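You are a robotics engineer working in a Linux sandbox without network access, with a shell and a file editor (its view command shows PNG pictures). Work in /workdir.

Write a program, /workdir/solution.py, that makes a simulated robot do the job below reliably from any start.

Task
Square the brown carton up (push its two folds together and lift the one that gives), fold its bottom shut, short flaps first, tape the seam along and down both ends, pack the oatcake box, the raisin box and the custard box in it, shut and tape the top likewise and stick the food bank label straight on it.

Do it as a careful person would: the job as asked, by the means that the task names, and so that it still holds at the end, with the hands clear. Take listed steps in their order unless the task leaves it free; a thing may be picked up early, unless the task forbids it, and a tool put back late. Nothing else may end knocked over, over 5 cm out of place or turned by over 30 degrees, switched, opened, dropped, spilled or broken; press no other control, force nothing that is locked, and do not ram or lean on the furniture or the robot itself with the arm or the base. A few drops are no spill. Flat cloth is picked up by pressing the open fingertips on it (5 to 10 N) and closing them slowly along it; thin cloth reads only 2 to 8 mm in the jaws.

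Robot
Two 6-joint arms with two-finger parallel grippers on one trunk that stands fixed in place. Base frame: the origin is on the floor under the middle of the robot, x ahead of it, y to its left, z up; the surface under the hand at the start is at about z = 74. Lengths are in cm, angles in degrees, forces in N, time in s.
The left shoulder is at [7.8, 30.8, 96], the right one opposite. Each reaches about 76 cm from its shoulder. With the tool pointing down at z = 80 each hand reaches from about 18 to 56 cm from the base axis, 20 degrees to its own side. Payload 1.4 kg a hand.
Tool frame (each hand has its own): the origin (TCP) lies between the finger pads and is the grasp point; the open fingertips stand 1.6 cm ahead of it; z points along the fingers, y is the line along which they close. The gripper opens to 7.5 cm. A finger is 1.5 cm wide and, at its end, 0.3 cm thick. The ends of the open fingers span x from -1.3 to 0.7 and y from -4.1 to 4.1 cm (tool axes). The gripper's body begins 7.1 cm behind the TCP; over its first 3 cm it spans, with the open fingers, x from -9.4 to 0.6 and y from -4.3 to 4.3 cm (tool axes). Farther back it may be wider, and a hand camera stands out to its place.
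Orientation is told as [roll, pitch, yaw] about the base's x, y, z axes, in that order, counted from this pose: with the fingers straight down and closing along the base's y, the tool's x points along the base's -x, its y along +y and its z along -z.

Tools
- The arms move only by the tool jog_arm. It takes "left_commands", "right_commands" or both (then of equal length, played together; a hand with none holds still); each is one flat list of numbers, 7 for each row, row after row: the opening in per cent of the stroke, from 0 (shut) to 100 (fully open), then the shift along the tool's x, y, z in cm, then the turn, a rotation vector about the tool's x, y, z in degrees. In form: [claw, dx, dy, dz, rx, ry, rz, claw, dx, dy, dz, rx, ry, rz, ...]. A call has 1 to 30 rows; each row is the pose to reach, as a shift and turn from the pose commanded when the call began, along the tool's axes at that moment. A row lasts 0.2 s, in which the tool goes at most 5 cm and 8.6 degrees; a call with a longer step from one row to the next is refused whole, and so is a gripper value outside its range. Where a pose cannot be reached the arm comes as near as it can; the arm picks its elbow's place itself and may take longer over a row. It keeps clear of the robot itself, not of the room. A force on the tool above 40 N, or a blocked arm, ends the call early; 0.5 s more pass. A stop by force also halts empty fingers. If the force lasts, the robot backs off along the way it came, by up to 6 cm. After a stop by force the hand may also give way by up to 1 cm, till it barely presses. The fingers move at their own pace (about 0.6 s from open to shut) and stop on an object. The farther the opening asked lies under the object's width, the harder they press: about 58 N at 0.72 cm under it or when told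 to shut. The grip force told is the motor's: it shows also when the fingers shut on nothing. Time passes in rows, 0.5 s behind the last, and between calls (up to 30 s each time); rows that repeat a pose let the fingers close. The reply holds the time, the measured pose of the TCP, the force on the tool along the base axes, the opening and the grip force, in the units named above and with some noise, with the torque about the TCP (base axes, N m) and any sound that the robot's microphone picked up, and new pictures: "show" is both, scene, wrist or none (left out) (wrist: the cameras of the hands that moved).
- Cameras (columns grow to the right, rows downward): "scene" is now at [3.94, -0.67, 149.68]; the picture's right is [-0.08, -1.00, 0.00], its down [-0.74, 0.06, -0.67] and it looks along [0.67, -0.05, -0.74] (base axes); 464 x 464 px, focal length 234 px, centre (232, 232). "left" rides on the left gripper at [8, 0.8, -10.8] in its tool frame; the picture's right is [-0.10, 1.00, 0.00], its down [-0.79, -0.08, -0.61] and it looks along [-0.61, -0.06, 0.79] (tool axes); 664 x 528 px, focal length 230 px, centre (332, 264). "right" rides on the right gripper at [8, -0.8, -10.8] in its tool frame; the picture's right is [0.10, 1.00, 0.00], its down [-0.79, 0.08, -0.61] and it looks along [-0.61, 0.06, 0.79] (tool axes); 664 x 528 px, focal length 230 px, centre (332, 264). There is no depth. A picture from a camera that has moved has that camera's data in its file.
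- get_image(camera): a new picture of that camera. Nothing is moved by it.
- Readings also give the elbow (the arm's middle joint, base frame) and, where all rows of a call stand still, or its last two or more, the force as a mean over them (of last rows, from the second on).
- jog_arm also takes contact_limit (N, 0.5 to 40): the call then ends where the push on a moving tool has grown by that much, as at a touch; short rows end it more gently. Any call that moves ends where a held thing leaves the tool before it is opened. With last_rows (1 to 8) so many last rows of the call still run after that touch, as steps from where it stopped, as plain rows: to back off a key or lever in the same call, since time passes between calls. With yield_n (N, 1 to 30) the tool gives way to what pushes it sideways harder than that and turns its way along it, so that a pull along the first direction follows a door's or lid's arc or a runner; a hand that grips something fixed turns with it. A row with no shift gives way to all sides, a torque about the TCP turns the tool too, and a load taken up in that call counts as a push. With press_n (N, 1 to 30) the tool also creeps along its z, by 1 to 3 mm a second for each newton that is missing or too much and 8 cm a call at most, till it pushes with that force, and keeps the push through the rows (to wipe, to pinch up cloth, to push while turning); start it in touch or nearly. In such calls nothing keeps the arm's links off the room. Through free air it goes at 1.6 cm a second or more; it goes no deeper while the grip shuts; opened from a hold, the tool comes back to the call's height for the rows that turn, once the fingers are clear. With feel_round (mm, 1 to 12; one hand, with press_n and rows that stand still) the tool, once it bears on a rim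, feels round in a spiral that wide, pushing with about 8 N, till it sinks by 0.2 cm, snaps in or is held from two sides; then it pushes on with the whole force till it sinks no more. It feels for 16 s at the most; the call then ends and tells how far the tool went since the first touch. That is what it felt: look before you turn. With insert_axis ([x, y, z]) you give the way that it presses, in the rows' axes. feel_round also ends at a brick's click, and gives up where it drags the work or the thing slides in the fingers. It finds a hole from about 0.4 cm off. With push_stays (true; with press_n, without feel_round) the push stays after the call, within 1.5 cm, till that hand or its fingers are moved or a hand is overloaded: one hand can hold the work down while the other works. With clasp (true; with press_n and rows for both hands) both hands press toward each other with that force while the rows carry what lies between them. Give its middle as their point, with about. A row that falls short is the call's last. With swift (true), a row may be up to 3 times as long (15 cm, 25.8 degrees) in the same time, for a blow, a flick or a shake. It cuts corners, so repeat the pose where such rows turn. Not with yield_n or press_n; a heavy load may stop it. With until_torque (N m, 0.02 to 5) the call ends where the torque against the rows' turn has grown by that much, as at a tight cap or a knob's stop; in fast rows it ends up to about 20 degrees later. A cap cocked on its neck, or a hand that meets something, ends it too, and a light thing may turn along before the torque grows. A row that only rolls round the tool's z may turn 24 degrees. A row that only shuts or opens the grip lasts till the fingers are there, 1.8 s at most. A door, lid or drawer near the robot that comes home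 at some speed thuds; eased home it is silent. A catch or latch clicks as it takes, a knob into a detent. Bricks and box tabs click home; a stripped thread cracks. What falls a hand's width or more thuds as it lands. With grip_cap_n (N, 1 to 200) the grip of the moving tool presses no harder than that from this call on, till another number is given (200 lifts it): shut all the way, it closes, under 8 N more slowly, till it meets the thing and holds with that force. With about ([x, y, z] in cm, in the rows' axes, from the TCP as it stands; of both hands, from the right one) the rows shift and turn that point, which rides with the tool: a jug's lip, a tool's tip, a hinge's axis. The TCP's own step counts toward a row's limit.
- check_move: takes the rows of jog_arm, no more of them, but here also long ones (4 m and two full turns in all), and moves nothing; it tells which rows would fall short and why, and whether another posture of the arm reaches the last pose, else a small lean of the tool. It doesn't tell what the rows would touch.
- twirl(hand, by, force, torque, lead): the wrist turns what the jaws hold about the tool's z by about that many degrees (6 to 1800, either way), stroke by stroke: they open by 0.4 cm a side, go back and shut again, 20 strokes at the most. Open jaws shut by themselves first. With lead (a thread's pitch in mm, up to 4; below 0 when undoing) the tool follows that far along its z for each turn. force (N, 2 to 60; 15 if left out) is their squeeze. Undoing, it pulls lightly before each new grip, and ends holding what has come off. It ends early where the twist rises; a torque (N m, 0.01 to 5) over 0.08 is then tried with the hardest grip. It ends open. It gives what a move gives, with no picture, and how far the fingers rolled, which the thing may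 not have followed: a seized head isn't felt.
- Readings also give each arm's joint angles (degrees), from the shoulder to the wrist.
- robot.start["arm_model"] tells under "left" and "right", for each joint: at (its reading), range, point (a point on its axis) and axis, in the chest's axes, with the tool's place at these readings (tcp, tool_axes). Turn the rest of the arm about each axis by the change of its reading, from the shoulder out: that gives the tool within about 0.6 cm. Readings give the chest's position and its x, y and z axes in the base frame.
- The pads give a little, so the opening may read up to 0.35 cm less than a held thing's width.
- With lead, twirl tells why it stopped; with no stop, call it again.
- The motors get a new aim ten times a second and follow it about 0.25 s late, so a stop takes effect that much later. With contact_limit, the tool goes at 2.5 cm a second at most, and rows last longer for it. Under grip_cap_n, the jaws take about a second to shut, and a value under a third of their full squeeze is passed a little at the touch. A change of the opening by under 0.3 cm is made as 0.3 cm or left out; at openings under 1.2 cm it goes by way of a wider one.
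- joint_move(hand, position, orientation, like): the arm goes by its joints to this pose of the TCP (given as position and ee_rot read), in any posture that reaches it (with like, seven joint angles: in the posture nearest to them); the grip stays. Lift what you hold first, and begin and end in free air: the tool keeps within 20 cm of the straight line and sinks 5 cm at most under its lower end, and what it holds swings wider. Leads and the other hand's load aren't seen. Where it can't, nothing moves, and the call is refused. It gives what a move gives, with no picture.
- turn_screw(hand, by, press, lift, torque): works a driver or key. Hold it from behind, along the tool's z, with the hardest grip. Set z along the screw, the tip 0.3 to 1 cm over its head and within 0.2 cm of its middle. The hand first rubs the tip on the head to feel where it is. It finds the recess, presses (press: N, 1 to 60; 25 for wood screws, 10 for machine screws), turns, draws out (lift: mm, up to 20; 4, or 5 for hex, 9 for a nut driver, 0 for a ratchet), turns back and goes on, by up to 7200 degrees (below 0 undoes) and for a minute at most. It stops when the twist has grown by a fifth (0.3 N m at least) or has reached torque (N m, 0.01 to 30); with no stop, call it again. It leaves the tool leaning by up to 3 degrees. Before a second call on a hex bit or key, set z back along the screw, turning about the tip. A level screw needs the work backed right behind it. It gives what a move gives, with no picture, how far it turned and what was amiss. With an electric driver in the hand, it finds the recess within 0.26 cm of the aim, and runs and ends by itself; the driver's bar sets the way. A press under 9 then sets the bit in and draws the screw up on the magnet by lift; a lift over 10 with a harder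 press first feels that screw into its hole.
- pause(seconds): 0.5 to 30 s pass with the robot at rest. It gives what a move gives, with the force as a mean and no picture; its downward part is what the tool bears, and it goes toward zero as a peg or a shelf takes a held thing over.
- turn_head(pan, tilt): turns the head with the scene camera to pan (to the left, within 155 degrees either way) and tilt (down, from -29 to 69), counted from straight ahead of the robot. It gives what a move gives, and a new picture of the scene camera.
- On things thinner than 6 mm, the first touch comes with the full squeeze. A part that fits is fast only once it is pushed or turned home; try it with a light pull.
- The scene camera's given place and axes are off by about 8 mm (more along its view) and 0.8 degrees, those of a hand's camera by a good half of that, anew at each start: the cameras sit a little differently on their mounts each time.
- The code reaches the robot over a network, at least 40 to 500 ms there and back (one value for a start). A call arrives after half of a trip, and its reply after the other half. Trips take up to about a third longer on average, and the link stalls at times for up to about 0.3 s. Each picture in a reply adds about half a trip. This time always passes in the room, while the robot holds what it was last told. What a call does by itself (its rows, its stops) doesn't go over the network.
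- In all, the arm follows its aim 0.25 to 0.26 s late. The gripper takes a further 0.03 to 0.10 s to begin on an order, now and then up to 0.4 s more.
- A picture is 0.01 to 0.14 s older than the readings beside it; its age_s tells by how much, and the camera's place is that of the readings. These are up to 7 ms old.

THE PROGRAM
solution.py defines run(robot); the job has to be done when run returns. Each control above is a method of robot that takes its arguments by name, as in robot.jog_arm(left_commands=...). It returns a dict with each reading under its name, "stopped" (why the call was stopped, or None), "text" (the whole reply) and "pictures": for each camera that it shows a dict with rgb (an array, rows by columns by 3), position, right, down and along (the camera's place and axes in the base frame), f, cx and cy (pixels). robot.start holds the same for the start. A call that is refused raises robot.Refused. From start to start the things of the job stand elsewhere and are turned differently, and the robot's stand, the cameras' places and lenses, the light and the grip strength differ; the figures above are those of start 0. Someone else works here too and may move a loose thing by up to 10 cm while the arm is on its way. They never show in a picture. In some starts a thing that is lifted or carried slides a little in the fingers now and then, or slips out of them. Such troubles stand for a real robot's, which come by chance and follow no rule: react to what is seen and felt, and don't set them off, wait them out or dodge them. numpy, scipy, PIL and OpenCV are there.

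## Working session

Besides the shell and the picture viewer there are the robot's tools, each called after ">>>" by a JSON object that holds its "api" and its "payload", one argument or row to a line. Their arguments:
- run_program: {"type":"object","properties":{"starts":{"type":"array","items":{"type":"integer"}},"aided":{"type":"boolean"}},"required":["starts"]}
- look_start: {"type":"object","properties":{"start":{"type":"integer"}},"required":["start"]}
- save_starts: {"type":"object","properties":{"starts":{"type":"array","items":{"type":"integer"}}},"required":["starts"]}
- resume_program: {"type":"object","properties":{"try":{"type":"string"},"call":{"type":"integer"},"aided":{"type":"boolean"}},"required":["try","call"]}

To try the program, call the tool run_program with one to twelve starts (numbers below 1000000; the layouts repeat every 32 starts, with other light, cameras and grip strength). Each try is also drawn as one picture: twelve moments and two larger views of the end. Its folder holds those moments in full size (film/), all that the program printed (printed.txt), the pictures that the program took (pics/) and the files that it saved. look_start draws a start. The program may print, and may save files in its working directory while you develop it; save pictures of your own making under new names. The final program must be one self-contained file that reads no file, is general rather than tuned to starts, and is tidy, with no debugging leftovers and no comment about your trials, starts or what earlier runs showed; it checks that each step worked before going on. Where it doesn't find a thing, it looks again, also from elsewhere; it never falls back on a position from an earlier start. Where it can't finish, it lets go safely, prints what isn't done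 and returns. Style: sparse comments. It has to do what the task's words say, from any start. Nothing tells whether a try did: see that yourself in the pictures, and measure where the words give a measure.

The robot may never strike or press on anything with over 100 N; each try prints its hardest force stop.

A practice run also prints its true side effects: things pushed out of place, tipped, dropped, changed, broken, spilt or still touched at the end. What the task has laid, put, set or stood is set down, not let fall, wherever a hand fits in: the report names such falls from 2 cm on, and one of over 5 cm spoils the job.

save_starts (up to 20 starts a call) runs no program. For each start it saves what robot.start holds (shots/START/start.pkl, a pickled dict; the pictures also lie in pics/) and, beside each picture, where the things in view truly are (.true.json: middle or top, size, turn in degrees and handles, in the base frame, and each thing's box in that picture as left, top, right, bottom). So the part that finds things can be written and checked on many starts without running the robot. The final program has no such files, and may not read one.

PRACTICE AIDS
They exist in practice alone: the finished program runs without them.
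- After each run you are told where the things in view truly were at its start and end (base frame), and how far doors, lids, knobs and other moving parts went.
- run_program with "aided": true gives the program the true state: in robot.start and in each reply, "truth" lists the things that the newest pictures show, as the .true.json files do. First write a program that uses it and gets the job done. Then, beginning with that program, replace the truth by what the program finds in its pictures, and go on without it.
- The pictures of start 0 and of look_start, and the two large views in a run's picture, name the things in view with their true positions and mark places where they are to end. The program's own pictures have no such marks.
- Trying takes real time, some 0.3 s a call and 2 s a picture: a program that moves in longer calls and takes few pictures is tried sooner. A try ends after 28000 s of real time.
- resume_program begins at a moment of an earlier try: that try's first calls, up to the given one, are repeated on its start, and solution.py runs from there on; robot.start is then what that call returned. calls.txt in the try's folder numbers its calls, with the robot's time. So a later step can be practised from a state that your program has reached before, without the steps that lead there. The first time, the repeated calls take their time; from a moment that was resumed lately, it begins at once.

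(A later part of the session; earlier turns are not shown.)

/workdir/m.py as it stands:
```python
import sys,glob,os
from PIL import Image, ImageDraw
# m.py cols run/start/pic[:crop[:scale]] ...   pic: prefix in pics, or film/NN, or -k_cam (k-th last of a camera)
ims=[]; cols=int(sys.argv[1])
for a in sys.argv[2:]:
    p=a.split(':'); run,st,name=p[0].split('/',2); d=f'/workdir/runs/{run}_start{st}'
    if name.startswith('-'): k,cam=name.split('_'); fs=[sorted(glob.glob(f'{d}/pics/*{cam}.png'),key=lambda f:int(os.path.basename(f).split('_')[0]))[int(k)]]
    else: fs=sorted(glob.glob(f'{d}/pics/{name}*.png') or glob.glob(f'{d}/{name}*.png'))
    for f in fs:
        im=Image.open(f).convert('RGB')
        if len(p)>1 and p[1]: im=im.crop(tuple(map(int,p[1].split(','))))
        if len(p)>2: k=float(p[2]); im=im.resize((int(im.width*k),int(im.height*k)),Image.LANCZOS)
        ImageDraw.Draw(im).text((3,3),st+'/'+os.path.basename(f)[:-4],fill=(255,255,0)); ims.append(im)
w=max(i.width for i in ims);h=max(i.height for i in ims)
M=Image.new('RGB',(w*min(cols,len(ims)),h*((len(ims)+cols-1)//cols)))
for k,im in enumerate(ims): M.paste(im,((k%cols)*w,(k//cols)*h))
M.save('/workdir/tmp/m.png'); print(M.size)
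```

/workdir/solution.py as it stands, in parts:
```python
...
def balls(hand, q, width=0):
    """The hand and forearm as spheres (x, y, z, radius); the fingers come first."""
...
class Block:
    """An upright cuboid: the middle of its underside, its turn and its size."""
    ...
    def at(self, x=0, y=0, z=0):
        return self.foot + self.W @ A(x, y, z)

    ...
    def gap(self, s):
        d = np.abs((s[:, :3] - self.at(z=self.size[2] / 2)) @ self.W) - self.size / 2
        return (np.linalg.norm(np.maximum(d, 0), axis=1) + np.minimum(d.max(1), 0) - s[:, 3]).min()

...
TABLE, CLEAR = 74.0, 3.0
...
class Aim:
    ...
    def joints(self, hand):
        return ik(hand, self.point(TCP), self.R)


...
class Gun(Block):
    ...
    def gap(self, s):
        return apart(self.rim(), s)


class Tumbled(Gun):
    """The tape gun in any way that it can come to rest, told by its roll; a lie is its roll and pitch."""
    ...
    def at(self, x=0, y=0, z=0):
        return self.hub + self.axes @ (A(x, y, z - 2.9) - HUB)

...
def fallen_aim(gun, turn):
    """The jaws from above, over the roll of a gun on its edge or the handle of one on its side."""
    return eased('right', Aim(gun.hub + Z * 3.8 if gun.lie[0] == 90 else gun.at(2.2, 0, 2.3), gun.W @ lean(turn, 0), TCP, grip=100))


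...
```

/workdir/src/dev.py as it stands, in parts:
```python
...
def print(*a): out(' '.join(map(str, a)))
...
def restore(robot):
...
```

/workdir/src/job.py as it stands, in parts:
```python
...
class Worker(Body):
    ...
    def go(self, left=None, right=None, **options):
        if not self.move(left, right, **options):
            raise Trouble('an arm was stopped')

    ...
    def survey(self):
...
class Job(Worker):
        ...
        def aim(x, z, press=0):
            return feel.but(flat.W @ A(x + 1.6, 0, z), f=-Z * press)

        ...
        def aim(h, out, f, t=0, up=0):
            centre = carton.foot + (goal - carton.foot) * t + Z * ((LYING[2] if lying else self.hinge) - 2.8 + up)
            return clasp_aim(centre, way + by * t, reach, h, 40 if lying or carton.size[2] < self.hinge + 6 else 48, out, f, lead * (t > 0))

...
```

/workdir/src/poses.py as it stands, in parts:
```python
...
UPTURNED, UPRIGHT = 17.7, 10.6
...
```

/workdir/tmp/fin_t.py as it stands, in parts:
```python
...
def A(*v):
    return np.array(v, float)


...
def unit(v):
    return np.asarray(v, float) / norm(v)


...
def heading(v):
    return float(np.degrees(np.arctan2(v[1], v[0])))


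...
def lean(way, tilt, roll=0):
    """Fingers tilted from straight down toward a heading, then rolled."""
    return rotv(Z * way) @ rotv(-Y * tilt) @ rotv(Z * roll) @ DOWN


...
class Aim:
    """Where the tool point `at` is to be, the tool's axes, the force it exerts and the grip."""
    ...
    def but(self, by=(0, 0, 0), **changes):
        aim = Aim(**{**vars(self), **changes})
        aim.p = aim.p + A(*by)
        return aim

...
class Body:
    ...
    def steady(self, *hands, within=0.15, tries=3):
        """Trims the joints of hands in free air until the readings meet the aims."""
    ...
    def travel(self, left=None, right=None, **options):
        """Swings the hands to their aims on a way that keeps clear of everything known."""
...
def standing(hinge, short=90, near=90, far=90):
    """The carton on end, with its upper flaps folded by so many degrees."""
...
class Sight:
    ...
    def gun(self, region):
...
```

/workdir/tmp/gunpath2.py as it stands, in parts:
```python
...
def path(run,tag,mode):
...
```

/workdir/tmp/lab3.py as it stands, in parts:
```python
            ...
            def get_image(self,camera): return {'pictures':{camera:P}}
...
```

View /workdir/tmp/m.png

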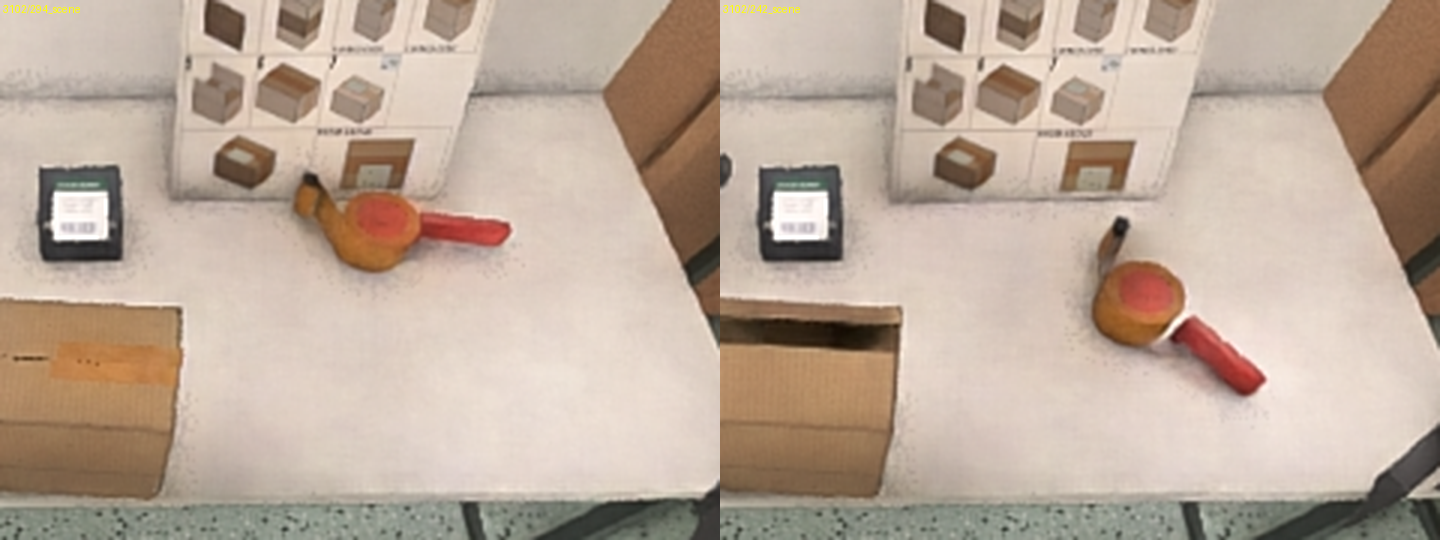

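```bash
cd /workdir && sed -n 1,31p src/poses.py; sed -n 150,164p src/poses.py; sed -n 282,312p src/job.py; cat src/kin.py | sed -n 1,200p; cat src/x8.py src/x9.py; cat mk.py
```

```text
# ---------------------------------------------------------------- the things, and the hands' poses on them

LONG, WIDE, WALL, FLAP = 11.2, 7.7, 10.1, 7.5
FLAT, TUBE, LYING = A(25.2, 37.4, 1.3), A(25.2, 22.8, 15.8), A(17.9, 22.8, 15.8)
UPTURNED, UPRIGHT = 17.7, 10.6
LONG_STEPS = 12, 18, 24, 30, 36, 43, 50, 58, 66, 74, 82, 90
BOXES = {'oatcake box': A(13, 5.6, 4), 'raisin box': A(10, 5.4, 3.6), 'custard box': A(11, 5.5, 4.2)}
LABEL, FEEDER = A(11.4, 7.6, 7.5), A(11.8, 12, 7.5)
HOLDS = {'oatcake box': (-1, -10), 'raisin box': (0, -10), 'custard box': (-1.8, 0)}
GUN_GRIP = frame(A(cos(60), 0, -sin(60)), A(1, 0, 1))
HEAD = {'pan': 0, 'tilt': 69}
LOOKOUT = {hand: Aim((30, 36 * s, 106), lean(-35 * s, 22), TCP, grip=100) for hand, s in SIDE.items()}
HANDLE, HUB, ROLLER = A(2.3, 0, -0.8), A(12.8, 2.7, 0), A(23.4, -3.4, 0)
GUN_BALLS = np.array([[-4, 0, 0, 2.2], [0, 0, 0, 2.2], [4, 0, 0, 2.2], [*HUB, 5.6], [18, -1, 0, 3.5], [*ROLLER, 2]])


class Gun(Block):
    """The tape gun lying on its side, told by the middle of its handle."""

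    def __init__(self, foot, yaw, size=(0, 0, 0)):
        super().__init__(foot, yaw, size)

    def rim(self):
        return np.array([[*self.at(x, y, 2.9), r] for x, y, _, r in GUN_BALLS])

    def gap(self, s):
        return apart(self.rim(), s)


    return Aim(carton.at(-s * (WIDE + out), 1.5 * s, hinge + 5.3 + up), carton.W @ lean(-90 if s > 0 else 72, 38), f=carton.W @ X * -s * push, grip=0)


def hold_aim(carton, hinge, z, f=0, brace=0):
    return Aim(carton.at(0, 8.3, hinge + z), carton.W @ lean(-90, 34), f=carton.W @ A(0, -brace, -f), grip=100)


def swivel_aim(gun, turn, up=0, grip=None):
    return eased('right', Aim(gun.at(2, 0, 2.9 + up), gun.W @ lean(turn, 0), TCP, grip=grip))


def fallen_aim(gun, turn):
    """The jaws from above, over the roll of a gun on its edge or the handle of one on its side."""
    return eased('right', Aim(gun.hub + Z * 3.8 if gun.lie[0] == 90 else gun.at(2.2, 0, 2.3), gun.W @ lean(turn, 0), TCP, grip=100))

        return False

    def draw(self, name):
        """Draws a box that the jaws can't take toward the shoulder, under the pad of the farther finger."""
        box = self.things[name]
        back = unit(A(6, 30, TABLE) - box.foot)
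        top = eased('left', Aim(box.at(z=box.size[2]) + back * 0.3, lean(heading(-back), 15, -90), TIP + Y * 3.9, grip=100))
        place = Block(box.foot + back * 10, box.yaw, box.size)
        if place.foot[0] < self.edge + 7 or place.foot[1] > self.side - 7:
            raise Trouble(f'no hold on the {name}')
        self.travel(top.but(back * 2 + Z * 6))
        self.go(top.but(Z * 1.5))
        self.steady('left')
        end = top.but(back * 10)
        self.go([top, top.but(f=-Z * 4), end.but(f=back * 2 - Z * 4), end, end.but(Z * 6)], step=1)
        self.things[name] = place

    def clear_table(self):
        zone = Block((50, self.verge - 40, TABLE), 0, (70, 80, 5))
        for _ in range(8):
            self.find_carton()
            names = [name for name in BOXES if name in self.things and zone.gap(self.things[name].rim()) < 0]
            if not names:
                return
            names.sort(key=lambda name: -self.things[name].foot[1])
            if not any(map(self.park, names)):
                self.draw(names[0])
        raise Trouble('no way to move the boxes aside')

    # ------------------------------------------------------------ squaring up

"""Squares up, tapes, packs and labels a carton with two arms."""
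import re
from contextlib import suppress
from itertools import combinations, permutations, product, zip_longest

import cv2
import numpy as np
from scipy.optimize import least_squares
from scipy.spatial.transform import Rotation as Rot

X, Y, Z = np.eye(3)
DOWN = np.diag([-1.0, 1.0, -1.0])


def A(*v):
    return np.array(v, float)


def norm(v):
    return float(np.linalg.norm(v))


def unit(v):
    return np.asarray(v, float) / norm(v)


def sin(a):
    return np.sin(np.radians(a))


def cos(a):
    return np.cos(np.radians(a))


def wrap(a, period=360):
    return (a + period / 2) % period - period / 2


def heading(v):
    return float(np.degrees(np.arctan2(v[1], v[0])))


def rotv(v):
    return cv2.Rodrigues(np.radians(np.asarray(v, float)))[0]


def logr(R):
    return Rot.from_matrix(R).as_rotvec(degrees=True)


def rpy(r, p, y):
    return rotv(Z * y) @ rotv(Y * p) @ rotv(X * r) @ DOWN


def to_rpy(R):
    return Rot.from_matrix(R @ DOWN).as_euler('xyz', degrees=True)


def frame(z, x):
    z = unit(z)
    x = unit(x - z * np.dot(x, z))
    return np.column_stack([x, np.cross(z, x), z])


def lean(way, tilt, roll=0):
    """Fingers tilted from straight down toward a heading, then rolled."""
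    return rotv(Z * way) @ rotv(-Y * tilt) @ rotv(Z * roll) @ DOWN


# ---------------------------------------------------------------- arm model

SIDE = {'left': 1, 'right': -1}
UPPER, FORE, BEND, WRIST, HAND, CRANK = 26.4, 25.22, 13.76, 7.4, 16.55, 4.45
LIMITS = np.array([[-148, 173], [-88, 118], [28, 175], [-88, 88], [2, 178], [-118, 118]], float)
STIFFNESS = A(80, 80, 80, 10, 10, 10)
FRICTION = A(0.33, 0.52, 0.55, 0.6, 0.52, 0.35)


def ik(hand, p, R):
    """Joint angles for a TCP pose, and their least distance from a limit."""
    s, z = SIDE[hand], R[:, 2]
    w = p - CRANK * R[:, 0] - HAND * z - A(6, 30 * s, 96)
    az = np.arctan2(w[1], w[0])
    e, n = A(np.cos(az), np.sin(az), 0), A(-np.sin(az), np.cos(az), 0)
    side = np.arcsin(np.clip(z @ n, -1, 1))
    pitch = (np.arctan2(z @ e, z[2]) + 0.5) % (2 * np.pi) - 0.5
    r = np.hypot(w[0], w[1]) - 2 - WRIST * np.sin(pitch)
    v = w[2] - WRIST * np.cos(pitch)
    elbow = np.arccos(np.clip((r * r + v * v - UPPER ** 2 - FORE ** 2) / (2 * UPPER * FORE), -1, 1))
    shoulder = np.arctan2(r, v) - np.arctan2(FORE * np.sin(elbow), UPPER + FORE * np.cos(elbow))
    x0 = np.cos(pitch) * e - np.sin(pitch) * Z
    roll = np.arctan2(R[:, 0] @ np.cross(z, x0), R[:, 0] @ x0)
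    q = np.degrees([-s * az, shoulder, elbow, pitch - shoulder - elbow, s * side, -s * roll])
    q += [0, 0, BEND, -BEND, 90, 0]
    return q, min(*(q - LIMITS[:, 0]), *(LIMITS[:, 1] - q), 3 * (UPPER + FORE - 0.4 - np.hypot(r, v)))


def chain(hand, q):
    """TCP pose, and a point and the axis of each joint."""
    s = SIDE[hand]
    e, n = A(cos(q[0]), -s * sin(q[0]), 0), A(s * sin(q[0]), cos(q[0]), 0)
    pitch, side, roll = q[1] + q[2] + q[3], s * (q[4] - 90), -s * q[5]
    p0 = A(6, 30 * s, 96)
    p1 = p0 + 2 * e
    p2 = p1 + UPPER * (sin(q[1]) * e + cos(q[1]) * Z)
    p3 = p2 + FORE * (sin(q[1] + q[2] - BEND) * e + cos(q[1] + q[2] - BEND) * Z)
    d = sin(pitch) * e + cos(pitch) * Z
    p4 = p3 + WRIST * d
    z, x0 = cos(side) * d + sin(side) * n, cos(pitch) * e - sin(pitch) * Z
    x = cos(roll) * x0 + sin(roll) * np.cross(z, x0)
    R = np.column_stack([x, np.cross(z, x), z])
    return p4 + CRANK * x + HAND * z, R, np.array([p0, p1, p2, p3, p4, p4]), np.array([-s * Z, n, n, n, -s * x0, -s * z])


def fk(hand, q):
    return chain(hand, q)[:2]


def give(hand, q, point, force):
    """Degrees by which the joints must be aimed further to exert a force at a point."""
    points, axes = chain(hand, q)[2:]
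    return np.degrees(np.cross(axes, point - points) @ force / 100 / STIFFNESS)


# ---------------------------------------------------------------- arm shape

PLATE = A(16, 87)
FINGER = np.array([[-0.3, 0.1, 1.0, 0.6], [-0.6, 0.3, -0.6, 0.9], [-0.6, 0.6, -2.6, 1.2], [-2.6, 0.6, -2.6, 1.1],
                   [-1, 1, -5, 1.7], [-4.2, 1, -5, 1.7]])
PALM = np.array([[x, y, -7.4, 1.6] for x in (-0.9, -4.4, -7.9) for y in (-2.8, 0, 2.8)]
                + [[-4.4, 0, -11.5, 3], [-4.4, 0, -16.5, 3.2], [1.5, 0, -12.2, 0.9], [5, 0, -12, 0.9], [8.5, 0, -11.6, 1.9]])


def balls(hand, q, width=0):
    """The hand and forearm as spheres (x, y, z, radius); the fingers come first."""
    p, R, joints, axes = chain(hand, q)
    finger = FINGER + [0, width / 2, 0, 0]
    tool = np.vstack([finger, finger * [1, -1, 1, 1], PALM])
    arm = [[*(joints[4] + SIDE[hand] * axes[4] * 6.5), 3.8], [*joints[3], 3.8]]
    arm += [[*(joints[2] + (joints[3] - joints[2]) * t), 3.5] for t in (0, 0.3, 0.55, 0.8)]
    return np.vstack([np.column_stack([p + tool[:, :3] @ R.T, tool[:, 3]]), arm])


def off_plate(s):
    d = s[:, [0, 2]] - PLATE
    return (np.linalg.norm(np.maximum(d, 0), axis=1) + np.minimum(d.max(1), 0) - s[:, 3]).min()


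def apart(a, b):
    return (np.linalg.norm(a[:, None, :3] - b[None, :, :3], axis=2) - a[:, None, 3] - b[None, :, 3]).min()


class Block:
    """An upright cuboid: the middle of its underside, its turn and its size."""

    def __init__(self, foot, yaw, size):
        self.foot, self.yaw, self.size, self.W = A(*foot), yaw, A(*size), rotv(Z * yaw)

    def at(self, x=0, y=0, z=0):
        return self.foot + self.W @ A(x, y, z)

    def corners(self):
        return np.array([self.at(*(self.size * (x, y, z))) for z in (0, 1)
                         for x, y in ((0.5, 0.5), (0.5, -0.5), (-0.5, -0.5), (-0.5, 0.5))])

    def rim(self):
        """Points round the lower edge, as spheres of no size."""
        c = self.corners()[:4] + Z
        points = np.vstack([np.linspace(a, b, int(norm(b - a) / 2) + 2) for a, b in zip(c, np.roll(c, 1, 0))])
        return np.column_stack([points, np.zeros(len(points))])

    def gap(self, s):
        d = np.abs((s[:, :3] - self.at(z=self.size[2] / 2)) @ self.W) - self.size / 2
        return (np.linalg.norm(np.maximum(d, 0), axis=1) + np.minimum(d.max(1), 0) - s[:, 3]).min()
def run(robot):
    b = restore(robot)
    for a in b.arm.values(): a.grip = min(100, a.width / 0.075); a.aim.grip = a.grip
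    try: b.attempt(b.clear_table, tries=1)
    except Trouble as e: print('TROUBLE', e)
    robot.get_image(camera='scene'); robot.turn_head(pan=150, tilt=-20)
def run(robot):
    b = restore(robot); b.packed = list(BOXES); b.hinge = UPRIGHT; b.limp = False
    for n in BOXES: del b.things[n]
    for a in b.arm.values(): a.grip = min(100, a.width / 0.075); a.aim.grip = a.grip
    b.long_flaps()
    both = b.both
    def spy(aims, **o):
        both(aims, **o)
        if o.get('hold'): robot.get_image(camera='scene'); robot.get_image(camera='left'); b.wait(0.5); note(b, 'done', 'brown carton', b.left.force, b.right.force)
    b.both = spy
    try: b.attempt(b.position, tries=1)
    except Trouble as e: print('TROUBLE', e)
    robot.get_image(camera='scene'); robot.turn_head(pan=150, tilt=-20)
import sys,glob,os,pickle,base64,subprocess
# mk.py [RUN@tag] [until=tag] [loud=a,b] [files...]
os.chdir('/workdir'); extra="RESUME = None\n"; opt=dict(until='',loud='',tries='2'); files=[]
for a in sys.argv[1:]:
    if '@' in a:
        run,tag=a.split('@'); d=[r for r in sorted(glob.glob('runs/*')) if os.path.basename(r).startswith(run)][0]
        raw=open(f'{d}/ck_{tag}.pkl','rb').read(); t=pickle.loads(raw)[0]
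        calls=[l.split() for l in open(d+'/calls.txt') if l[0].isdigit()]
        n=min(calls,key=lambda c:abs(float(c[1])-t)); print('resume',os.path.basename(d),'call',n,t)
        extra=f"RESUME = {base64.b64encode(raw).decode()!r}\nSTAGE = {tag!r}\n"
    elif '=' in a: k,v=a.split('='); opt[k]=v
    else: files.append(a)
open('solution.py','w').write(''.join(open(f'src/{f}.py').read() for f in ['kin','bot','poses','eyes','dev','job','main']+files)+extra+f"TRIES = {opt['tries']}\nUNTIL = {opt['until']!r}\nLOUD = {tuple(opt['loud'].split(','))!r}\n")
subprocess.run(['python3','-m','py_compile','solution.py']); subprocess.run(['date'])
import re
src=open('solution.py').read()
print('undefined:',{n for n in re.findall(r'self\.(\w+)',src) if not re.search(rf'def {n}\b|self\.{n}\b[^=\n(]*= ',src)})
```

```bash
cd /workdir && cat src/dev.py src/main.py src/final.py fin.py; grep -n "def gun_parts" -B12 -A12 src/eyes.py
```

```text
import pickle, base64, sys, time
np.set_printoptions(precision=1, suppress=True, linewidth=200)
DRY = False; MOUNT27 = {'left': A(-0.16, 0.27, -0.78, 0, 0, 0), 'right': A(-0.44, -0.14, 0.09, 0, 0, 0)}; WHITE27 = {'left': A(175.4, 164.3, 152.7), 'right': A(200.3, 181.6, 166.)}
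KNOWN = ('t:', 'left_', 'right_', 'chest', 'head', 'left joints', 'right joints', 'stops so far')
PTS = {'brown carton': (0, -7.7, 0), 'brown carton left wall': (11.2, 0, 0), 'brown carton right wall': (-11.2, 0, 0), 'brown carton back wall': (0, 7.7, 0)}
def flapstr(T): return ' '.join(''.join(w[0] for w in n.split()[2:]) + f"={t['now']:.0f}" for n, t in sorted(T.items()) if 'now' in t and abs(t['now']) > 1.5 and abs(t['now'] - 90) > 0.7 and n.split()[2:] not in (['back', 'wall'], ['right', 'wall']))
FULL = open('full.txt', 'w'); _print = print
def out(s, loud=True):
    s = s.replace('  ', ' ').replace('[ ', '['); FULL.write(s + '\n'); FULL.flush()
    if loud: _print(s)
def print(*a): out(' '.join(map(str, a)))
def note(b, tag, *more):
    T = {t['name']: t for t in b.last.get('truth', [])}
    if tag == 'survey': more = [f"{k[:3]}{v.foot[:2]}{v.yaw:.0f}" for k, v in b.things.items() if k != 'carton']
    if tag == 'carton': c = b.things['carton']; more = [c.foot[:2], round(c.yaw, 1), f"h{c.size[2]:.1f} a{c.angle:.0f} fit{c.fit:.2f}"]
    if tag in ('roller', 'roll', 'lined') and 'handles' in T.get('red tape gun', ()):
        g = T['red tape gun']; h = A(*g['handles'][0]); d = A(*g['centre']) - h
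        ex = unit(rotv(X * 10.5) @ d); r = h + 23.4 * ex - 3.4 * np.cross(-X, ex)
        W = [A(*t['centre']) for n, t in T.items() if n in ('brown carton left wall', 'brown carton right wall')]
        F = [A(*t['centre']) for n, t in T.items() if n.split()[2:] in ([s, 'bottom' if b.hinge > 15 else 'top', 'flap'] for s in ('front', 'back'))]
        more = (*more, 'true', r - Z * (TABLE + b.hinge), g['tilt'], g['yaw'], f'a{np.degrees(np.arctan2(ex[1], -ex[2])):.1f}', 'F', b.right.force, np.mean(F, 0)[:2] if len(F) == 2 else '')
    s = f"[{tag} t{b.last['t']:.0f}] " + ' '.join(f"{m[:3]}{T[m]['centre']} y{T[m]['yaw']:.0f} t{T[m]['tilt']}" if isinstance(m, str) and m in T else f'{m:.2f}' if isinstance(m, float) else str(m) for m in more)
    for h, a in b.arm.items():
        if norm(a.aim.p - REST[h].p) > 1: s += f" {h[0].upper()}e{a.point(a.aim.at) - a.aim.p}"
    out(s + ' ' + flapstr(T), tag in LOUD)
LOUD = ()
_take = Body.take
def take(s, reply):
    for l in reply['text'].split('\n'):
        if l and not l.startswith(KNOWN): out(f"   ! t{reply['t']:.0f} " + l[:200], 'heard' not in l or 'thud' in l)
    _take(s, reply)
    if 'trace' in LOUD: out(f"   . t{reply['t']:.1f} " + ' '.join(f"{h[0]} aim{a.aim.p} e{a.point(a.aim.at) - a.aim.p} dq{ik(h, a.p, a.R)[0] - a.q} cmd{ik(h, *a.sent)[0] - a.q} F{a.force}" for h, a in s.arm.items() if norm(a.aim.p - REST[h].p) > 1), False)
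    return reply
Body.take = take
_standing = standing
def standing(*a): f = _standing(*a); f.key = a; return f
def plain(v):
    if isinstance(v, Form): return {'__form': getattr(v, 'key', None) or next(k for k in ('FLAT_FORM', 'TUBE_FORM', 'LYING_FORM', 'LIMP_FORM') if globals()[k] is v)}
    if isinstance(v, dict): return {k: plain(x) for k, x in v.items()}
    if isinstance(v, (list, tuple)): return type(v)(plain(x) for x in v)
    if type(v).__name__ in globals() and hasattr(v, '__dict__'): return {'__class': type(v).__name__, **plain({k: x for k, x in vars(v).items() if k not in ('sight', 'robot', 'last', 'left', 'right') and not k.startswith('_')})}
    return v
def build(v):
        if '__form' in v: k = v['__form']; return globals()[k] if isinstance(k, str) else standing(*(k + k[-1:] if len(k) == 3 else k))
        d = {k: build(x) for k, x in v.items() if k != '__class'}
        if '__class' in v:
            o = object.__new__(globals()[v['__class']]); o.__dict__.update(d); return o
        return d
    if isinstance(v, (list, tuple)): return type(v)(build(x) for x in v)
    return v
def checkpoint(b, tag):
    if not DRY: pickle.dump((b.last['t'], plain(b), {k: v for k, v in b.last.items() if k != 'pictures'}), open(f'ck_{tag}.pkl', 'wb'))
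def restore(robot):
    b = object.__new__(Job); b.robot = robot
    vars(b).update(vars(build(pickle.loads(base64.b64decode(RESUME))[1])))
    b.left, b.right = b.arm['left'], b.arm['right']
    if not isinstance(b.mount, dict): b.mount = {'scene': b.mount, **MOUNT27}; b.white = WHITE27
    for a in b.arm.values(): vars(a).setdefault('loose', False)
    vars(b).setdefault('holder', None); vars(b).setdefault('jammed', False); vars(b).setdefault('missed', []); vars(b).setdefault('fallen', False); vars(b).setdefault('limp', STAGE in TAGS[:5])
    if STAGE == 'upend': b.form = LIMP_FORM
    b.take(b.robot.start); b.look(); return b

TAGS = 'begin clear room square upend short1 long1 tape1 tape2 topple upright pack1 pack2 pack3 short2 long2 tape3 tape4 label smooth stow'.split()
def run(robot):
    b = restore(robot) if RESUME else Job(robot); stages = list(zip(TAGS, b.plan()))
    if RESUME: stages = stages[TAGS.index(STAGE) + 1:]
    for tag, (_, f, *args) in stages:
        try: b.attempt(f, *args, tries=TRIES)
        except Trouble as e: print('TROUBLE', tag, e, b.last['t']); break
        out(f"== {tag} {b.last['t']}", False); checkpoint(b, tag)
        if tag == UNTIL: break
    print('END', tag, b.last['t'])
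    robot.get_image(camera='scene'); robot.turn_head(pan=150, tilt=-20)


def run(robot):
    job = Job(robot)
    steps = job.plan()
    try:
        while steps:
            job.attempt(*steps[0][1:])
            del steps[0]
        print('The carton is packed, taped and labelled.')
    except Trouble as trouble:
        print(f"Stopped: {trouble}. Not done: {', '.join(step[0] for step in steps)}.")
        with suppress(Trouble):
            job.rest()
import re,os,subprocess,sys
os.chdir('/workdir')
s=''.join(open(f'src/{f}.py').read() for f in ['kin','bot','poses','eyes','job','final'])
s=re.sub(r'^ *note\(.*\n','',s,flags=re.M)
out=sys.argv[1] if sys.argv[1:] else 'solution.py'
open(out,'w').write(s); subprocess.run(['python3','-m','py_compile',out]); print(len(s.split('\n')),'lines; note' , s.count('note('))
197-    return [gun.at(HUB[0] + radius * cos(a), HUB[1] + radius * sin(a), z) for a in range(0, 360, 30) for z in levels]
198-
199-
200-def handle(gun):
201-    return [gun.at(*corner) for corner in product((-5.8, 6.6), (-1.05, 1.05), (1.6, 4.2))]
202-
203-
204-def red_parts(x, y, yaw):
205-    gun = Gun((x, y, TABLE), yaw)
206-    return [drum(gun, 3.7, [5.6]), handle(gun)]
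207-
208-
209:def gun_parts(gun, eye):
210-    """The handle, the roll, the tape on its way to the roller, and what the pale side plate hides of them."""
211-    plate = (5.3, -1.6), (5, 1.4), (6.5, 4.1), (15.7, 4), (23, -2.7), (22.7, -4)
212-    return [handle(gun), drum(gun, 5.5, (0.6, 5.3)), [gun.at(x, y, z) for x, y in ((17.1, 6.1), (24.3, -3), (22.8, -4.4)) for z in (0.6, 5.3)],
213-            [gun.at(x, y, 0.2) for x, y in (plate[:1] if gun.faces(eye) else plate)]]
214-
215-
216-def feeder_parts(x, y, yaw):
217-    """The feeder's body, and the white part of the label on it."""
218-    label = Block((x, y, TABLE), yaw, LABEL)
219-    return [Block(label.at(2.6), yaw, FEEDER).corners(), Block(label.at(-1.1, 0, 7.5), yaw, (9.2, 7.6, 0)).corners()]
220-
221-
```

```bash
cd /workdir && grep -h "\[fetch" runs/*/full.txt | cut -c1-170 | tail -40; cat ed.py; cp solution.py sol180.py; cat > tmp/t1.py <<'E'
import sys; sys.path.insert(0,'/workdir')
from sol180 import *
np.set_printoptions(precision=1,suppress=True)
table=Block((65, -10, TABLE - 10), 0, (90, 150, 10))
for x in range(50,80,3):
    row=[]
    for yaw in (0,45,90,135):
        g=Tumbled((x,-33,TABLE),yaw,(0,0)); g=Tumbled((2*x-g.at(2.2)[0],-33,TABLE),yaw,(0,0))
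        best=[]
        for t in (0,180):
            a=fallen_aim(g,t); q,m=a.joints('right')
            best.append(f"{np.degrees(np.arccos(-a.R[2,2])):3.0f}/{m:4.0f}/{table.gap(balls('right',q,7.5)):4.1f}")
        row.append(' '.join(best))
    print(x,' | '.join(row))
E
python3 tmp/t1.py
```

```text
[fetch t453] (0, 0) [62.4 -48.8 74. ] 37.40 1.28 red tape gun [56. -52. 74.] 40 3.85 
[fetch t473] (0, 0) [63. -52.1 74. ] 38.00 1.36 red tape gun [56. -52. 74.] 40 3.85 
[fetch t1176] (0, 0) [58.1 -56.5 74. ] 30.05 1.32 red tape gun [56. -52. 74.] 40 3.85 
[fetch t1128] (0, 0) [57.7 -60.9 74. ] 20.55 1.33 red tape gun [56. -52. 74.] 40 3.47 
[fetch t629] (0, 0) [50.6 -51.5 74. ] 29.00 1.28 red[48.0, -53.9, 76.9] y29 t0 [47. -52. 74.] 40 3.80 lw=88
[fetch t342] (0, 0) [61.9 -41.6 74. ] 41.00 1.36 red tape gun [59. -44. 74.] 25 3.74 
[fetch t1118] (90, 158) [42.8 -39.6 74. ] -66.25 1.25 red[44.3, -43.0, 78.9] y114 t90 [59. -48. 74.] 65 3.73 
[fetch t1148] (0, 0) [53.9 -46.3 74. ] -137.15 1.32 red tape gun [50. -36. 74.] 40 0.93 
[fetch t518] (0, 0) [63.2 -23.4 74. ] 104.45 1.20 red tape gun [50. -44. 74.] 55 3.82 lw=87
[fetch t588] (180, 0) [35.5 -27.2 74. ] 110.00 0.98 red[36.1, -30.8, 76.7] y110 t176 [50. -44. 74.] -130 3.69 lw=87
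[fetch t618] (90, 158) [50.2 -37.9 74. ] 56.85 1.20 red[52.6, -34.7, 78.9] y-124 t90 [53. -44. 74.] 65 3.67 lw=87
[fetch t637] (90, 158) [49.5 -37.9 74. ] 58.65 1.26 red[51.8, -34.6, 78.9] y-122 t90 [53. -44. 74.] 65 3.67 
[fetch t667] (0, 0) [51.1 -43.3 74. ] -134.50 1.23 red[53.4, -40.1, 76.9] y-132 t0 [50. -36. 74.] 55 3.48 lw=87
[fetch t772] (0, 0) [65.8 -31.1 74. ] 86.50 1.19 red tape gun [50. -44. 74.] 55 3.82 
[fetch t877] (0, 0) [60. -57.9 74. ] 44.40 1.18 red tape gun [50. -44. 74.] 55 3.82 
[fetch t383] (0, 0) [45.5 -47.9 74. ] 19.95 1.32 red[42.5, -50.0, 76.9] y21 t0 [41. -52. 74.] 40 3.85 lw=87
[fetch t485] (90, 158) [44.3 -43.  74. ] -94.60 1.32 red[44.3, -46.5, 78.9] y86 t90 [44. -52. 74.] 50 3.70 lw=88
[fetch t516] (0, 0) [39.8 -48.8 74. ] -145.90 1.33 red[42.4, -46.0, 76.9] y-144 t0 [41. -52. 74.] 40 3.85 lw=88
[fetch t529] (90, 158) [58.7 -33.6 74. ] -91.85 1.19 red tape gun [47. -52. 74.] 65 3.75 rbf=97
[fetch t563] (0, 0) [43.8 -51.3 74. ] -137.30 1.27 red[45.9, -48.0, 76.9] y-135 t0 [47. -52. 74.] 40 3.84 
[fetch t585] (0, 0) [42.5 -50.2 74. ] -138.35 1.30 red[44.6, -47.1, 76.9] y-137 t0 [47. -52. 74.] 40 3.84 
[fetch t631] (0, 0) [42.7 -41.3 74. ] 51.25 1.31 red[41.2, -44.4, 76.9] y52 t0 [38. -44. 74.] 55 3.84 lbf=98 lw=87
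[fetch t708] (0, 0) [45.6 -44.7 74. ] 49.90 1.33 red[44.4, -48.0, 76.9] y49 t0 [44. -44. 74.] 40 3.85 lbf=95
[fetch t620] (90, 158) [39.1 -40.9 74. ] -110.95 1.31 red[37.8, -44.1, 78.9] y69 t90 [47. -52. 74.] 50 3.75 
[fetch t651] (0, 0) [43.3 -49.1 74. ] -152.25 1.28 red[45.9, -46.4, 76.9] y-150 t0 [47. -52. 74.] 40 3.85 
[fetch t417] (0, 0) [44.7 -51.2 74. ] 18.70 1.25 red[41.7, -53.4, 76.9] y19 t0 [41. -52. 74.] 40 3.85 
[fetch t396] (180, 0) [46.1 -39.9 74. ] 86.20 1.02 red[45.1, -43.4, 76.7] y89 t176 [50. -52. 74.] -130 3.56 
[fetch t427] (90, -129) [48.3 -51.8 74. ] 43.85 1.05 red[50.3, -51.2, 82.7] y-139 t90 [44. -52. 74.] 50 3.65 
[fetch t447] (180, 0) [60.6 -59.4 74. ] -104.55 1.22 red tape gun [44. -36. 74.] 40 0.45 
[fetch t481] (180, 0) [44. -33.7 74. ] 30.35 1.24 red[40.7, -34.7, 76.7] y33 t176 [44. -52. 74.] 55 1.22 
[fetch t506] (180, 0) [43.1 -52.1 74. ] 52.35 1.16 red[40.7, -54.5, 76.7] y55 t176 [50. -52. 74.] -130 3.56 
[fetch t539] (90, -129) [48.8 -52.5 74. ] 47.35 1.05 red[50.6, -51.7, 82.7] y-135 t90 [44. -52. 74.] 50 3.65 
[fetch t565] (0, 0) [46.5 -45.5 74. ] -149.95 1.34 red[49.6, -43.0, 76.9] y-149 t0 [44. -52. 74.] 40 3.72 
[fetch t1333] (0, 0) [42.1 -56.7 74. ] 30.25 1.36 red[39.8, -59.4, 76.9] y30 t0 [44. -52. 74.] 40 3.72 
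[fetch t602] (0, 0) [51.4 -43.7 74. ] 54.70 1.28 red[50.3, -47.1, 76.9] y56 t0 [44. -52. 74.] 40 3.84 lw=87
[fetch t912] (0, 0) [47.4 -47.3 74. ] 59.35 1.28 red[46.7, -50.7, 76.9] y59 t0 [44. -52. 74.] 40 3.84 lw=87
[fetch t1183] (0, 0) [46. -45.9 74. ] 30.35 1.29 red[43.6, -48.4, 76.9] y31 t0 [44. -52. 74.] 40 3.84 
[fetch t594] (90, 158) [45.6 -45.8 74. ] -81.50 1.31 red[46.2, -49.2, 78.9] y98 t90 [44. -44. 74.] 50 3.75 lbf=95
[fetch t623] (0, 0) [44.6 -41.8 74. ] -139.80 1.33 red[46.7, -38.6, 76.9] y-139 t0 [44. -44. 74.] 40 3.85 lbf=95
[fetch t1147] (0, 0) [55.6 -41.7 74. ] 130.10 1.31 red tape gun [44. -44. 74.] 55 3.85 
class F:
    def __init__(s,n): s.p=f'/workdir/src/{n}.py'; s.t=open(s.p).read()
    def r(s,a,b):
        assert s.t.count(a)==1,(s.t.count(a),a); s.t=s.t.replace(a,b); return s.w()
    def span(s,a,z,b):
        i=s.t.index(a); j=s.t.index(z,i+1); s.t=s.t[:i]+b+s.t[j:]; return s.w()
    def w(s): open(s.p,'w').write(s.t); return s
50   0/  13/ 0.7   0/ -54/ 0.7 |   0/  15/ 0.7   0/   4/ 0.7 |   0/  16/ 0.7   0/  16/ 0.7 |   0/ -25/ 0.7   0/  13/ 0.7
53   0/   4/ 0.7   0/ -54/ 0.7 |   0/   6/ 0.7   0/   3/ 0.7 |   0/  15/ 0.7   0/   8/ 0.7 |   0/ -24/ 0.7   0/   5/ 0.7
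56   9/   6/ 0.7   0/ -55/ 0.7 |   6/   5/ 0.4   0/   1/ 0.7 |   0/   7/ 0.7   3/   3/ 0.5 |   0/ -24/ 0.7   6/   3/ 0.5
59  15/   5/ 0.7   0/ -55/ 0.7 |  12/   3/ 0.1   0/   0/ 0.7 |   6/   5/ 0.3  12/   6/-0.0 |   0/ -23/ 0.7  15/   6/ 0.2
62  21/   4/ 0.7   0/ -56/ 0.7 |  21/   6/-0.3   0/ -14/ 0.6 |  12/   4/-0.1  18/   5/-0.4 |   0/ -23/ 0.7  21/   5/ 0.0
65  30/   6/ 0.8   0/ -56/ 0.6 |  27/   4/-0.6   0/ -15/ 0.4 |  21/   6/-0.6  24/   4/-0.7 |   0/ -23/ 0.5  27/   3/-0.1
68  36/   4/ 0.9   0/ -56/ 0.4 |  36/   6/-0.9   0/ -23/ 0.2 |  27/   4/-0.9  33/   5/-1.2 |   0/ -22/ 0.3  36/   5/-0.3
71  45/   5/ 1.0   0/ -57/ 0.2 |  42/   3/-1.1   0/ -32/-0.0 |  36/   4/-1.4  42/   6/-1.5 |   0/ -27/ 0.1  45/   6/-0.5
74   0/ -59/-0.5   0/ -57/-0.0 |   0/ -56/-0.4   0/ -41/-0.2 |  45/   3/-1.7   0/ -52/-0.3 |   0/ -36/-0.1   0/ -57/-0.4
77   0/ -68/-0.6   0/ -57/-0.2 |   0/ -65/-0.5   0/ -50/-0.3 |   0/ -55/-0.4   0/ -60/-0.5 |   0/ -45/-0.2   0/ -66/-0.6
```

```bash
cd /workdir && python3 mk.py until=begin
```

```text
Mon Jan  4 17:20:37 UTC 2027
undefined: set()
```

>>> {"api": "run_program", "payload": {
  "starts": [3102],
  "aided": true
}}

```text
start 3102: the program ran to its end; ended at 9 s after 6 calls; force stops 0; side effects: none; picture: runs/181_start3102/film.png
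truly, at the start (base frame, cm): brown carton middle [52.0, -12.5, 74.2], turned -90.0 degrees; oatcake box middle [40.5, 19.0, 76.0], turned -124.0 degrees; brown carton inside top [47.5, -12.5, 81.8], turned -90.0 degrees; raisin box middle [53.2, 8.1, 75.8], turned -132.0 degrees; custard box middle [68.5, 13.4, 76.1], turned 50.0 degrees; food bank label middle [74.0, 0.0, 81.5], turned -90.0 degrees; brown carton front bottom flap middle [43.1, -12.5, 74.2], turned to 0.0 degrees (shut 90.0, open 0.0); brown carton left bottom flap middle [43.5, -9.0, 74.8], turned to 0.0 degrees (shut 90.0, open 0.0); brown carton back bottom flap middle [43.1, -27.5, 75.1], turned to 0.0 degrees (shut 90.0, open 0.0); brown carton left wall middle [52.0, -9.0, 74.8], turned to 2.0 degrees (shut 90.0, open 0.0); brown carton back wall middle [52.0, -27.5, 75.1], turned to 178.0 degrees (shut 90.0, open 0.0); brown carton left top flap middle [60.5, -9.0, 74.8], turned to 0.0 degrees (shut 90.0, open 0.0); brown carton front top flap middle [60.9, -12.5, 74.2], turned to 0.0 degrees (shut 90.0, open 0.0); brown carton back top flap middle [60.9, -27.5, 75.1], turned to 0.0 degrees (shut 90.0, open 0.0)
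truly, at the end (base frame, cm): brown carton middle [52.0, -12.5, 74.2], turned -90.0 degrees; oatcake box middle [40.5, 19.0, 76.0], turned -124.0 degrees; raisin box middle [53.2, 8.1, 75.8], turned -132.0 degrees; food bank label middle [74.0, 0.0, 81.5], turned -90.0 degrees; brown carton right bottom flap middle [43.5, -31.0, 74.4], turned to -0.0 degrees (shut 90.0, open 0.0); brown carton back bottom flap middle [43.1, -27.5, 75.1], turned to 0.0 degrees (shut 90.0, open 0.0)
truly, parts that move: brown carton front bottom flap turns from 90 (shut) to 0 (open) degrees: 0 at the start, 0 to 0 on the way, 0 at the end; brown carton left bottom flap turns from 90 (shut) to 0 (open) degrees: 0 at the start, 0 to 0 on the way, 0 at the end; brown carton back bottom flap turns from 90 (shut) to 0 (open) degrees: 0 at the start, 0 to 0 on the way, 0 at the end; brown carton left wall turns from 90 (shut) to 0 (open) degrees: 2 at the start, 2 to 2 on the way, 2 at the end; brown carton back wall turns from 90 (shut) to 0 (open) degrees: 178 at the start, 178 to 178 on the way, 178 at the end; brown carton left top flap turns from 90 (shut) to 0 (open) degrees: 0 at the start, 0 to 0 on the way, 0 at the end; brown carton front top flap turns from 90 (shut) to 0 (open) degrees: 0 at the start, 0 to 0 on the way, 0 at the end; brown carton back top flap turns from 90 (shut) to 0 (open) degrees: 0 at the start, 0 to 0 on the way, 0 at the end
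END begin 4.5
```

```bash
cd /workdir && sed -n 339,351p src/job.py; grep -n "def drag_aim" -A6 src/poses.py; cat > src/x10.py <<'E'
def run(robot):
    b = restore(robot)
    for a in b.arm.values(): a.grip = min(100, a.width / 0.075); a.aim.grip = a.grip
    b.gun_home = b.things['gun']; b.fallen = True; b.hinge = UPTURNED; b.limp = False
    b.form = standing(UPTURNED); b.things['carton'] = Block((41, 1, TABLE), 0, b.form.size)
    b.survey(); gun = b.things['gun']; print(gun.lie, gun.foot, gun.yaw, gun.fit, gun.at(2.2), b.edge)
    back = unit(A(6, -30, TABLE) - gun.foot)
    tops = (Aim(gun.hub + Z * 2.8 + back * 1.5, lean(heading(-back), t), grip=0) for t in range(30, 76, 3))
    top = next(a for a in tops if a.joints('right')[1] > 3); print(top.R[2, 2])
    b.travel(right=top.but(back * 2 + Z * 6))
    b.go(right=top.but(Z * 1.5)); b.steady('right')
    robot.get_image(camera='right')
    end = top.but(back * 14)
    b.go(right=[top, top.but(f=-Z * 8)], step=1); robot.get_image(camera='right')
    b.go(right=[end.but(f=back * 5 - Z * 8), end], step=1); robot.get_image(camera='right')
    b.go(right=end.but(Z * 6), step=1)
    b.things['gun'] = Tumbled(gun.foot + back * 14, gun.yaw, gun.lie)
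    b.survey(); gun = b.things['gun']; print(gun.lie, gun.foot, gun.yaw, gun.fit, gun.at(2.2))
    robot.turn_head(pan=150, tilt=-20)
E
python3 mk.py 181_start3102@begin x10
```

```text
    def drag(self, flat, place, angle):
        above = 6 + 2 * WIDE * sin(angle)
        self.travel(*(drag_aim(flat, h, above) for h in HANDS))
        self.confirm_carton()
        self.both(lambda h: drag_aim(flat, h, 1.8), step=1.5)
        self.both(lambda h: drag_aim(flat, h, 0.2), step=0.5)
        z = {h: self.arm[h].point()[2] - TABLE for h in HANDS}
        way = [blend(flat, place, t) for t in np.linspace(0, 1, 5)]
        pull = {h: unit(drag_aim(place, h, 0).p - drag_aim(flat, h, 0).p + 1e-3) * 3 - Z * 6 for h in HANDS}
        self.both(lambda h: [drag_aim(flat, h, z[h], -Z * 6)] + [drag_aim(b, h, z[h], pull[h]) for b in way], step=1.2)
        self.both(lambda h: [drag_aim(place, h, z[h], -Z * 3), drag_aim(place, h, z[h]), drag_aim(place, h, above)])
        self.things['carton'] = Block(place.foot, place.yaw, FLAT + Z * (above - 6))

88:def drag_aim(flat, hand, z, f=(0, 0, 0)):
89-    R = lean(-40, 25) if hand == 'left' else lean(15, 15)
90-    aim = eased(hand, Aim(flat.at(-2, 14 * SIDE[hand], z), R, f=(0, 0, -6), grip=0))
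91-    return off_body(hand, [aim.but(R=rotv(Y * tilt) @ aim.R) for tilt in range(0, 21, 2)], 2.5).but(f=f)
92-
93-
94-def pin_aims(flat):
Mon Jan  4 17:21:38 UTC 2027
resume 181_start3102 call ['2', '4.5', 's', 'turn_head'] 4.5
undefined: set()
```

>>> {"api": "resume_program", "payload": {
  "try": "180_start3102",
  "call": 262,
  "aided": true
}}

```text
start 3102: the program ran to its end; ended at 531 s after 16 calls; force stops 0; side effects: none; picture: runs/182_start3102/film.png
truly, at the start (base frame, cm): brown carton middle [52.0, -12.5, 74.2], turned -90.0 degrees; oatcake box middle [40.5, 19.0, 76.0], turned -124.0 degrees; brown carton inside top [47.5, -12.5, 81.8], turned -90.0 degrees; raisin box middle [53.2, 8.1, 75.8], turned -132.0 degrees; custard box middle [68.5, 13.4, 76.1], turned 50.0 degrees; food bank label middle [74.0, 0.0, 81.5], turned -90.0 degrees; brown carton front bottom flap middle [43.1, -12.5, 74.2], turned to 0.0 degrees (shut 90.0, open 0.0); brown carton left bottom flap middle [43.5, -9.0, 74.8], turned to 0.0 degrees (shut 90.0, open 0.0); brown carton back bottom flap middle [43.1, -27.5, 75.1], turned to 0.0 degrees (shut 90.0, open 0.0); brown carton left wall middle [52.0, -9.0, 74.8], turned to 2.0 degrees (shut 90.0, open 0.0); brown carton back wall middle [52.0, -27.5, 75.1], turned to 178.0 degrees (shut 90.0, open 0.0); brown carton left top flap middle [60.5, -9.0, 74.8], turned to 0.0 degrees (shut 90.0, open 0.0); brown carton front top flap middle [60.9, -12.5, 74.2], turned to 0.0 degrees (shut 90.0, open 0.0); brown carton back top flap middle [60.9, -27.5, 75.1], turned to 0.0 degrees (shut 90.0, open 0.0)
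truly, at the end (base frame, cm): brown carton middle [33.5, 1.7, 86.6], turned -95.0 degrees; oatcake box middle [36.5, 41.8, 76.0], turned -89.0 degrees; raisin box middle [45.9, 43.7, 75.8], turned -91.0 degrees; food bank label middle [74.0, 0.0, 81.5], turned -90.0 degrees
truly, parts that move: brown carton front bottom flap turns from 90 (shut) to 0 (open) degrees: 0 at the start, -2 to 90.4 on the way, 90.4 at the end; brown carton left bottom flap turns from 90 (shut) to 0 (open) degrees: 0 at the start, 0 to 158.5 on the way, 93.8 at the end; brown carton back bottom flap turns from 90 (shut) to 0 (open) degrees: 0 at the start, -5.5 to 90.5 on the way, 90 at the end; brown carton left wall turns from 90 (shut) to 0 (open) degrees: 2 at the start, 2 to 135 on the way, 87.6 at the end; brown carton back wall turns from 90 (shut) to 0 (open) degrees: 178 at the start, 45 to 178 on the way, 92.4 at the end; brown carton left top flap turns from 90 (shut) to 0 (open) degrees: 0 at the start, 0 to 0 on the way, 0 at the end; brown carton front top flap turns from 90 (shut) to 0 (open) degrees: 0 at the start, -1.3 to 6.7 on the way, 1.5 at the end; brown carton back top flap turns from 90 (shut) to 0 (open) degrees: 0 at the start, -1 to 7.5 on the way, -1 at the end
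  ! t503 taken
(0, 0) [74.2 -43.4 74. ] 80.14999999999998 1.331713469665912 [75. -54.3 74. ] 32.35
-0.6691306063588582
(0, 0) [61.7 -40.1 74. ] 95.69999999999999 1.2908362629822456 [65.4 -50.4 74. ]
```

```bash
cd /workdir && ls runs/182_start3102/pics/*.png | xargs -n1 basename | tr '\n' ' '; P=$(ls runs/182_start3102/pics/*_right.png | tail -3 | xargs -n1 basename | sed 's/.png//; s/^/182\/3102\//'); python3 m.py 2 $P 182/3102/-2_scene:200,60,440,240:2.7
```

```text
306_scene.png 307_scene.png 308_scene.png 314_right.png 316_right.png 318_right.png 321_scene.png 322_scene.png (1328, 1056)
```

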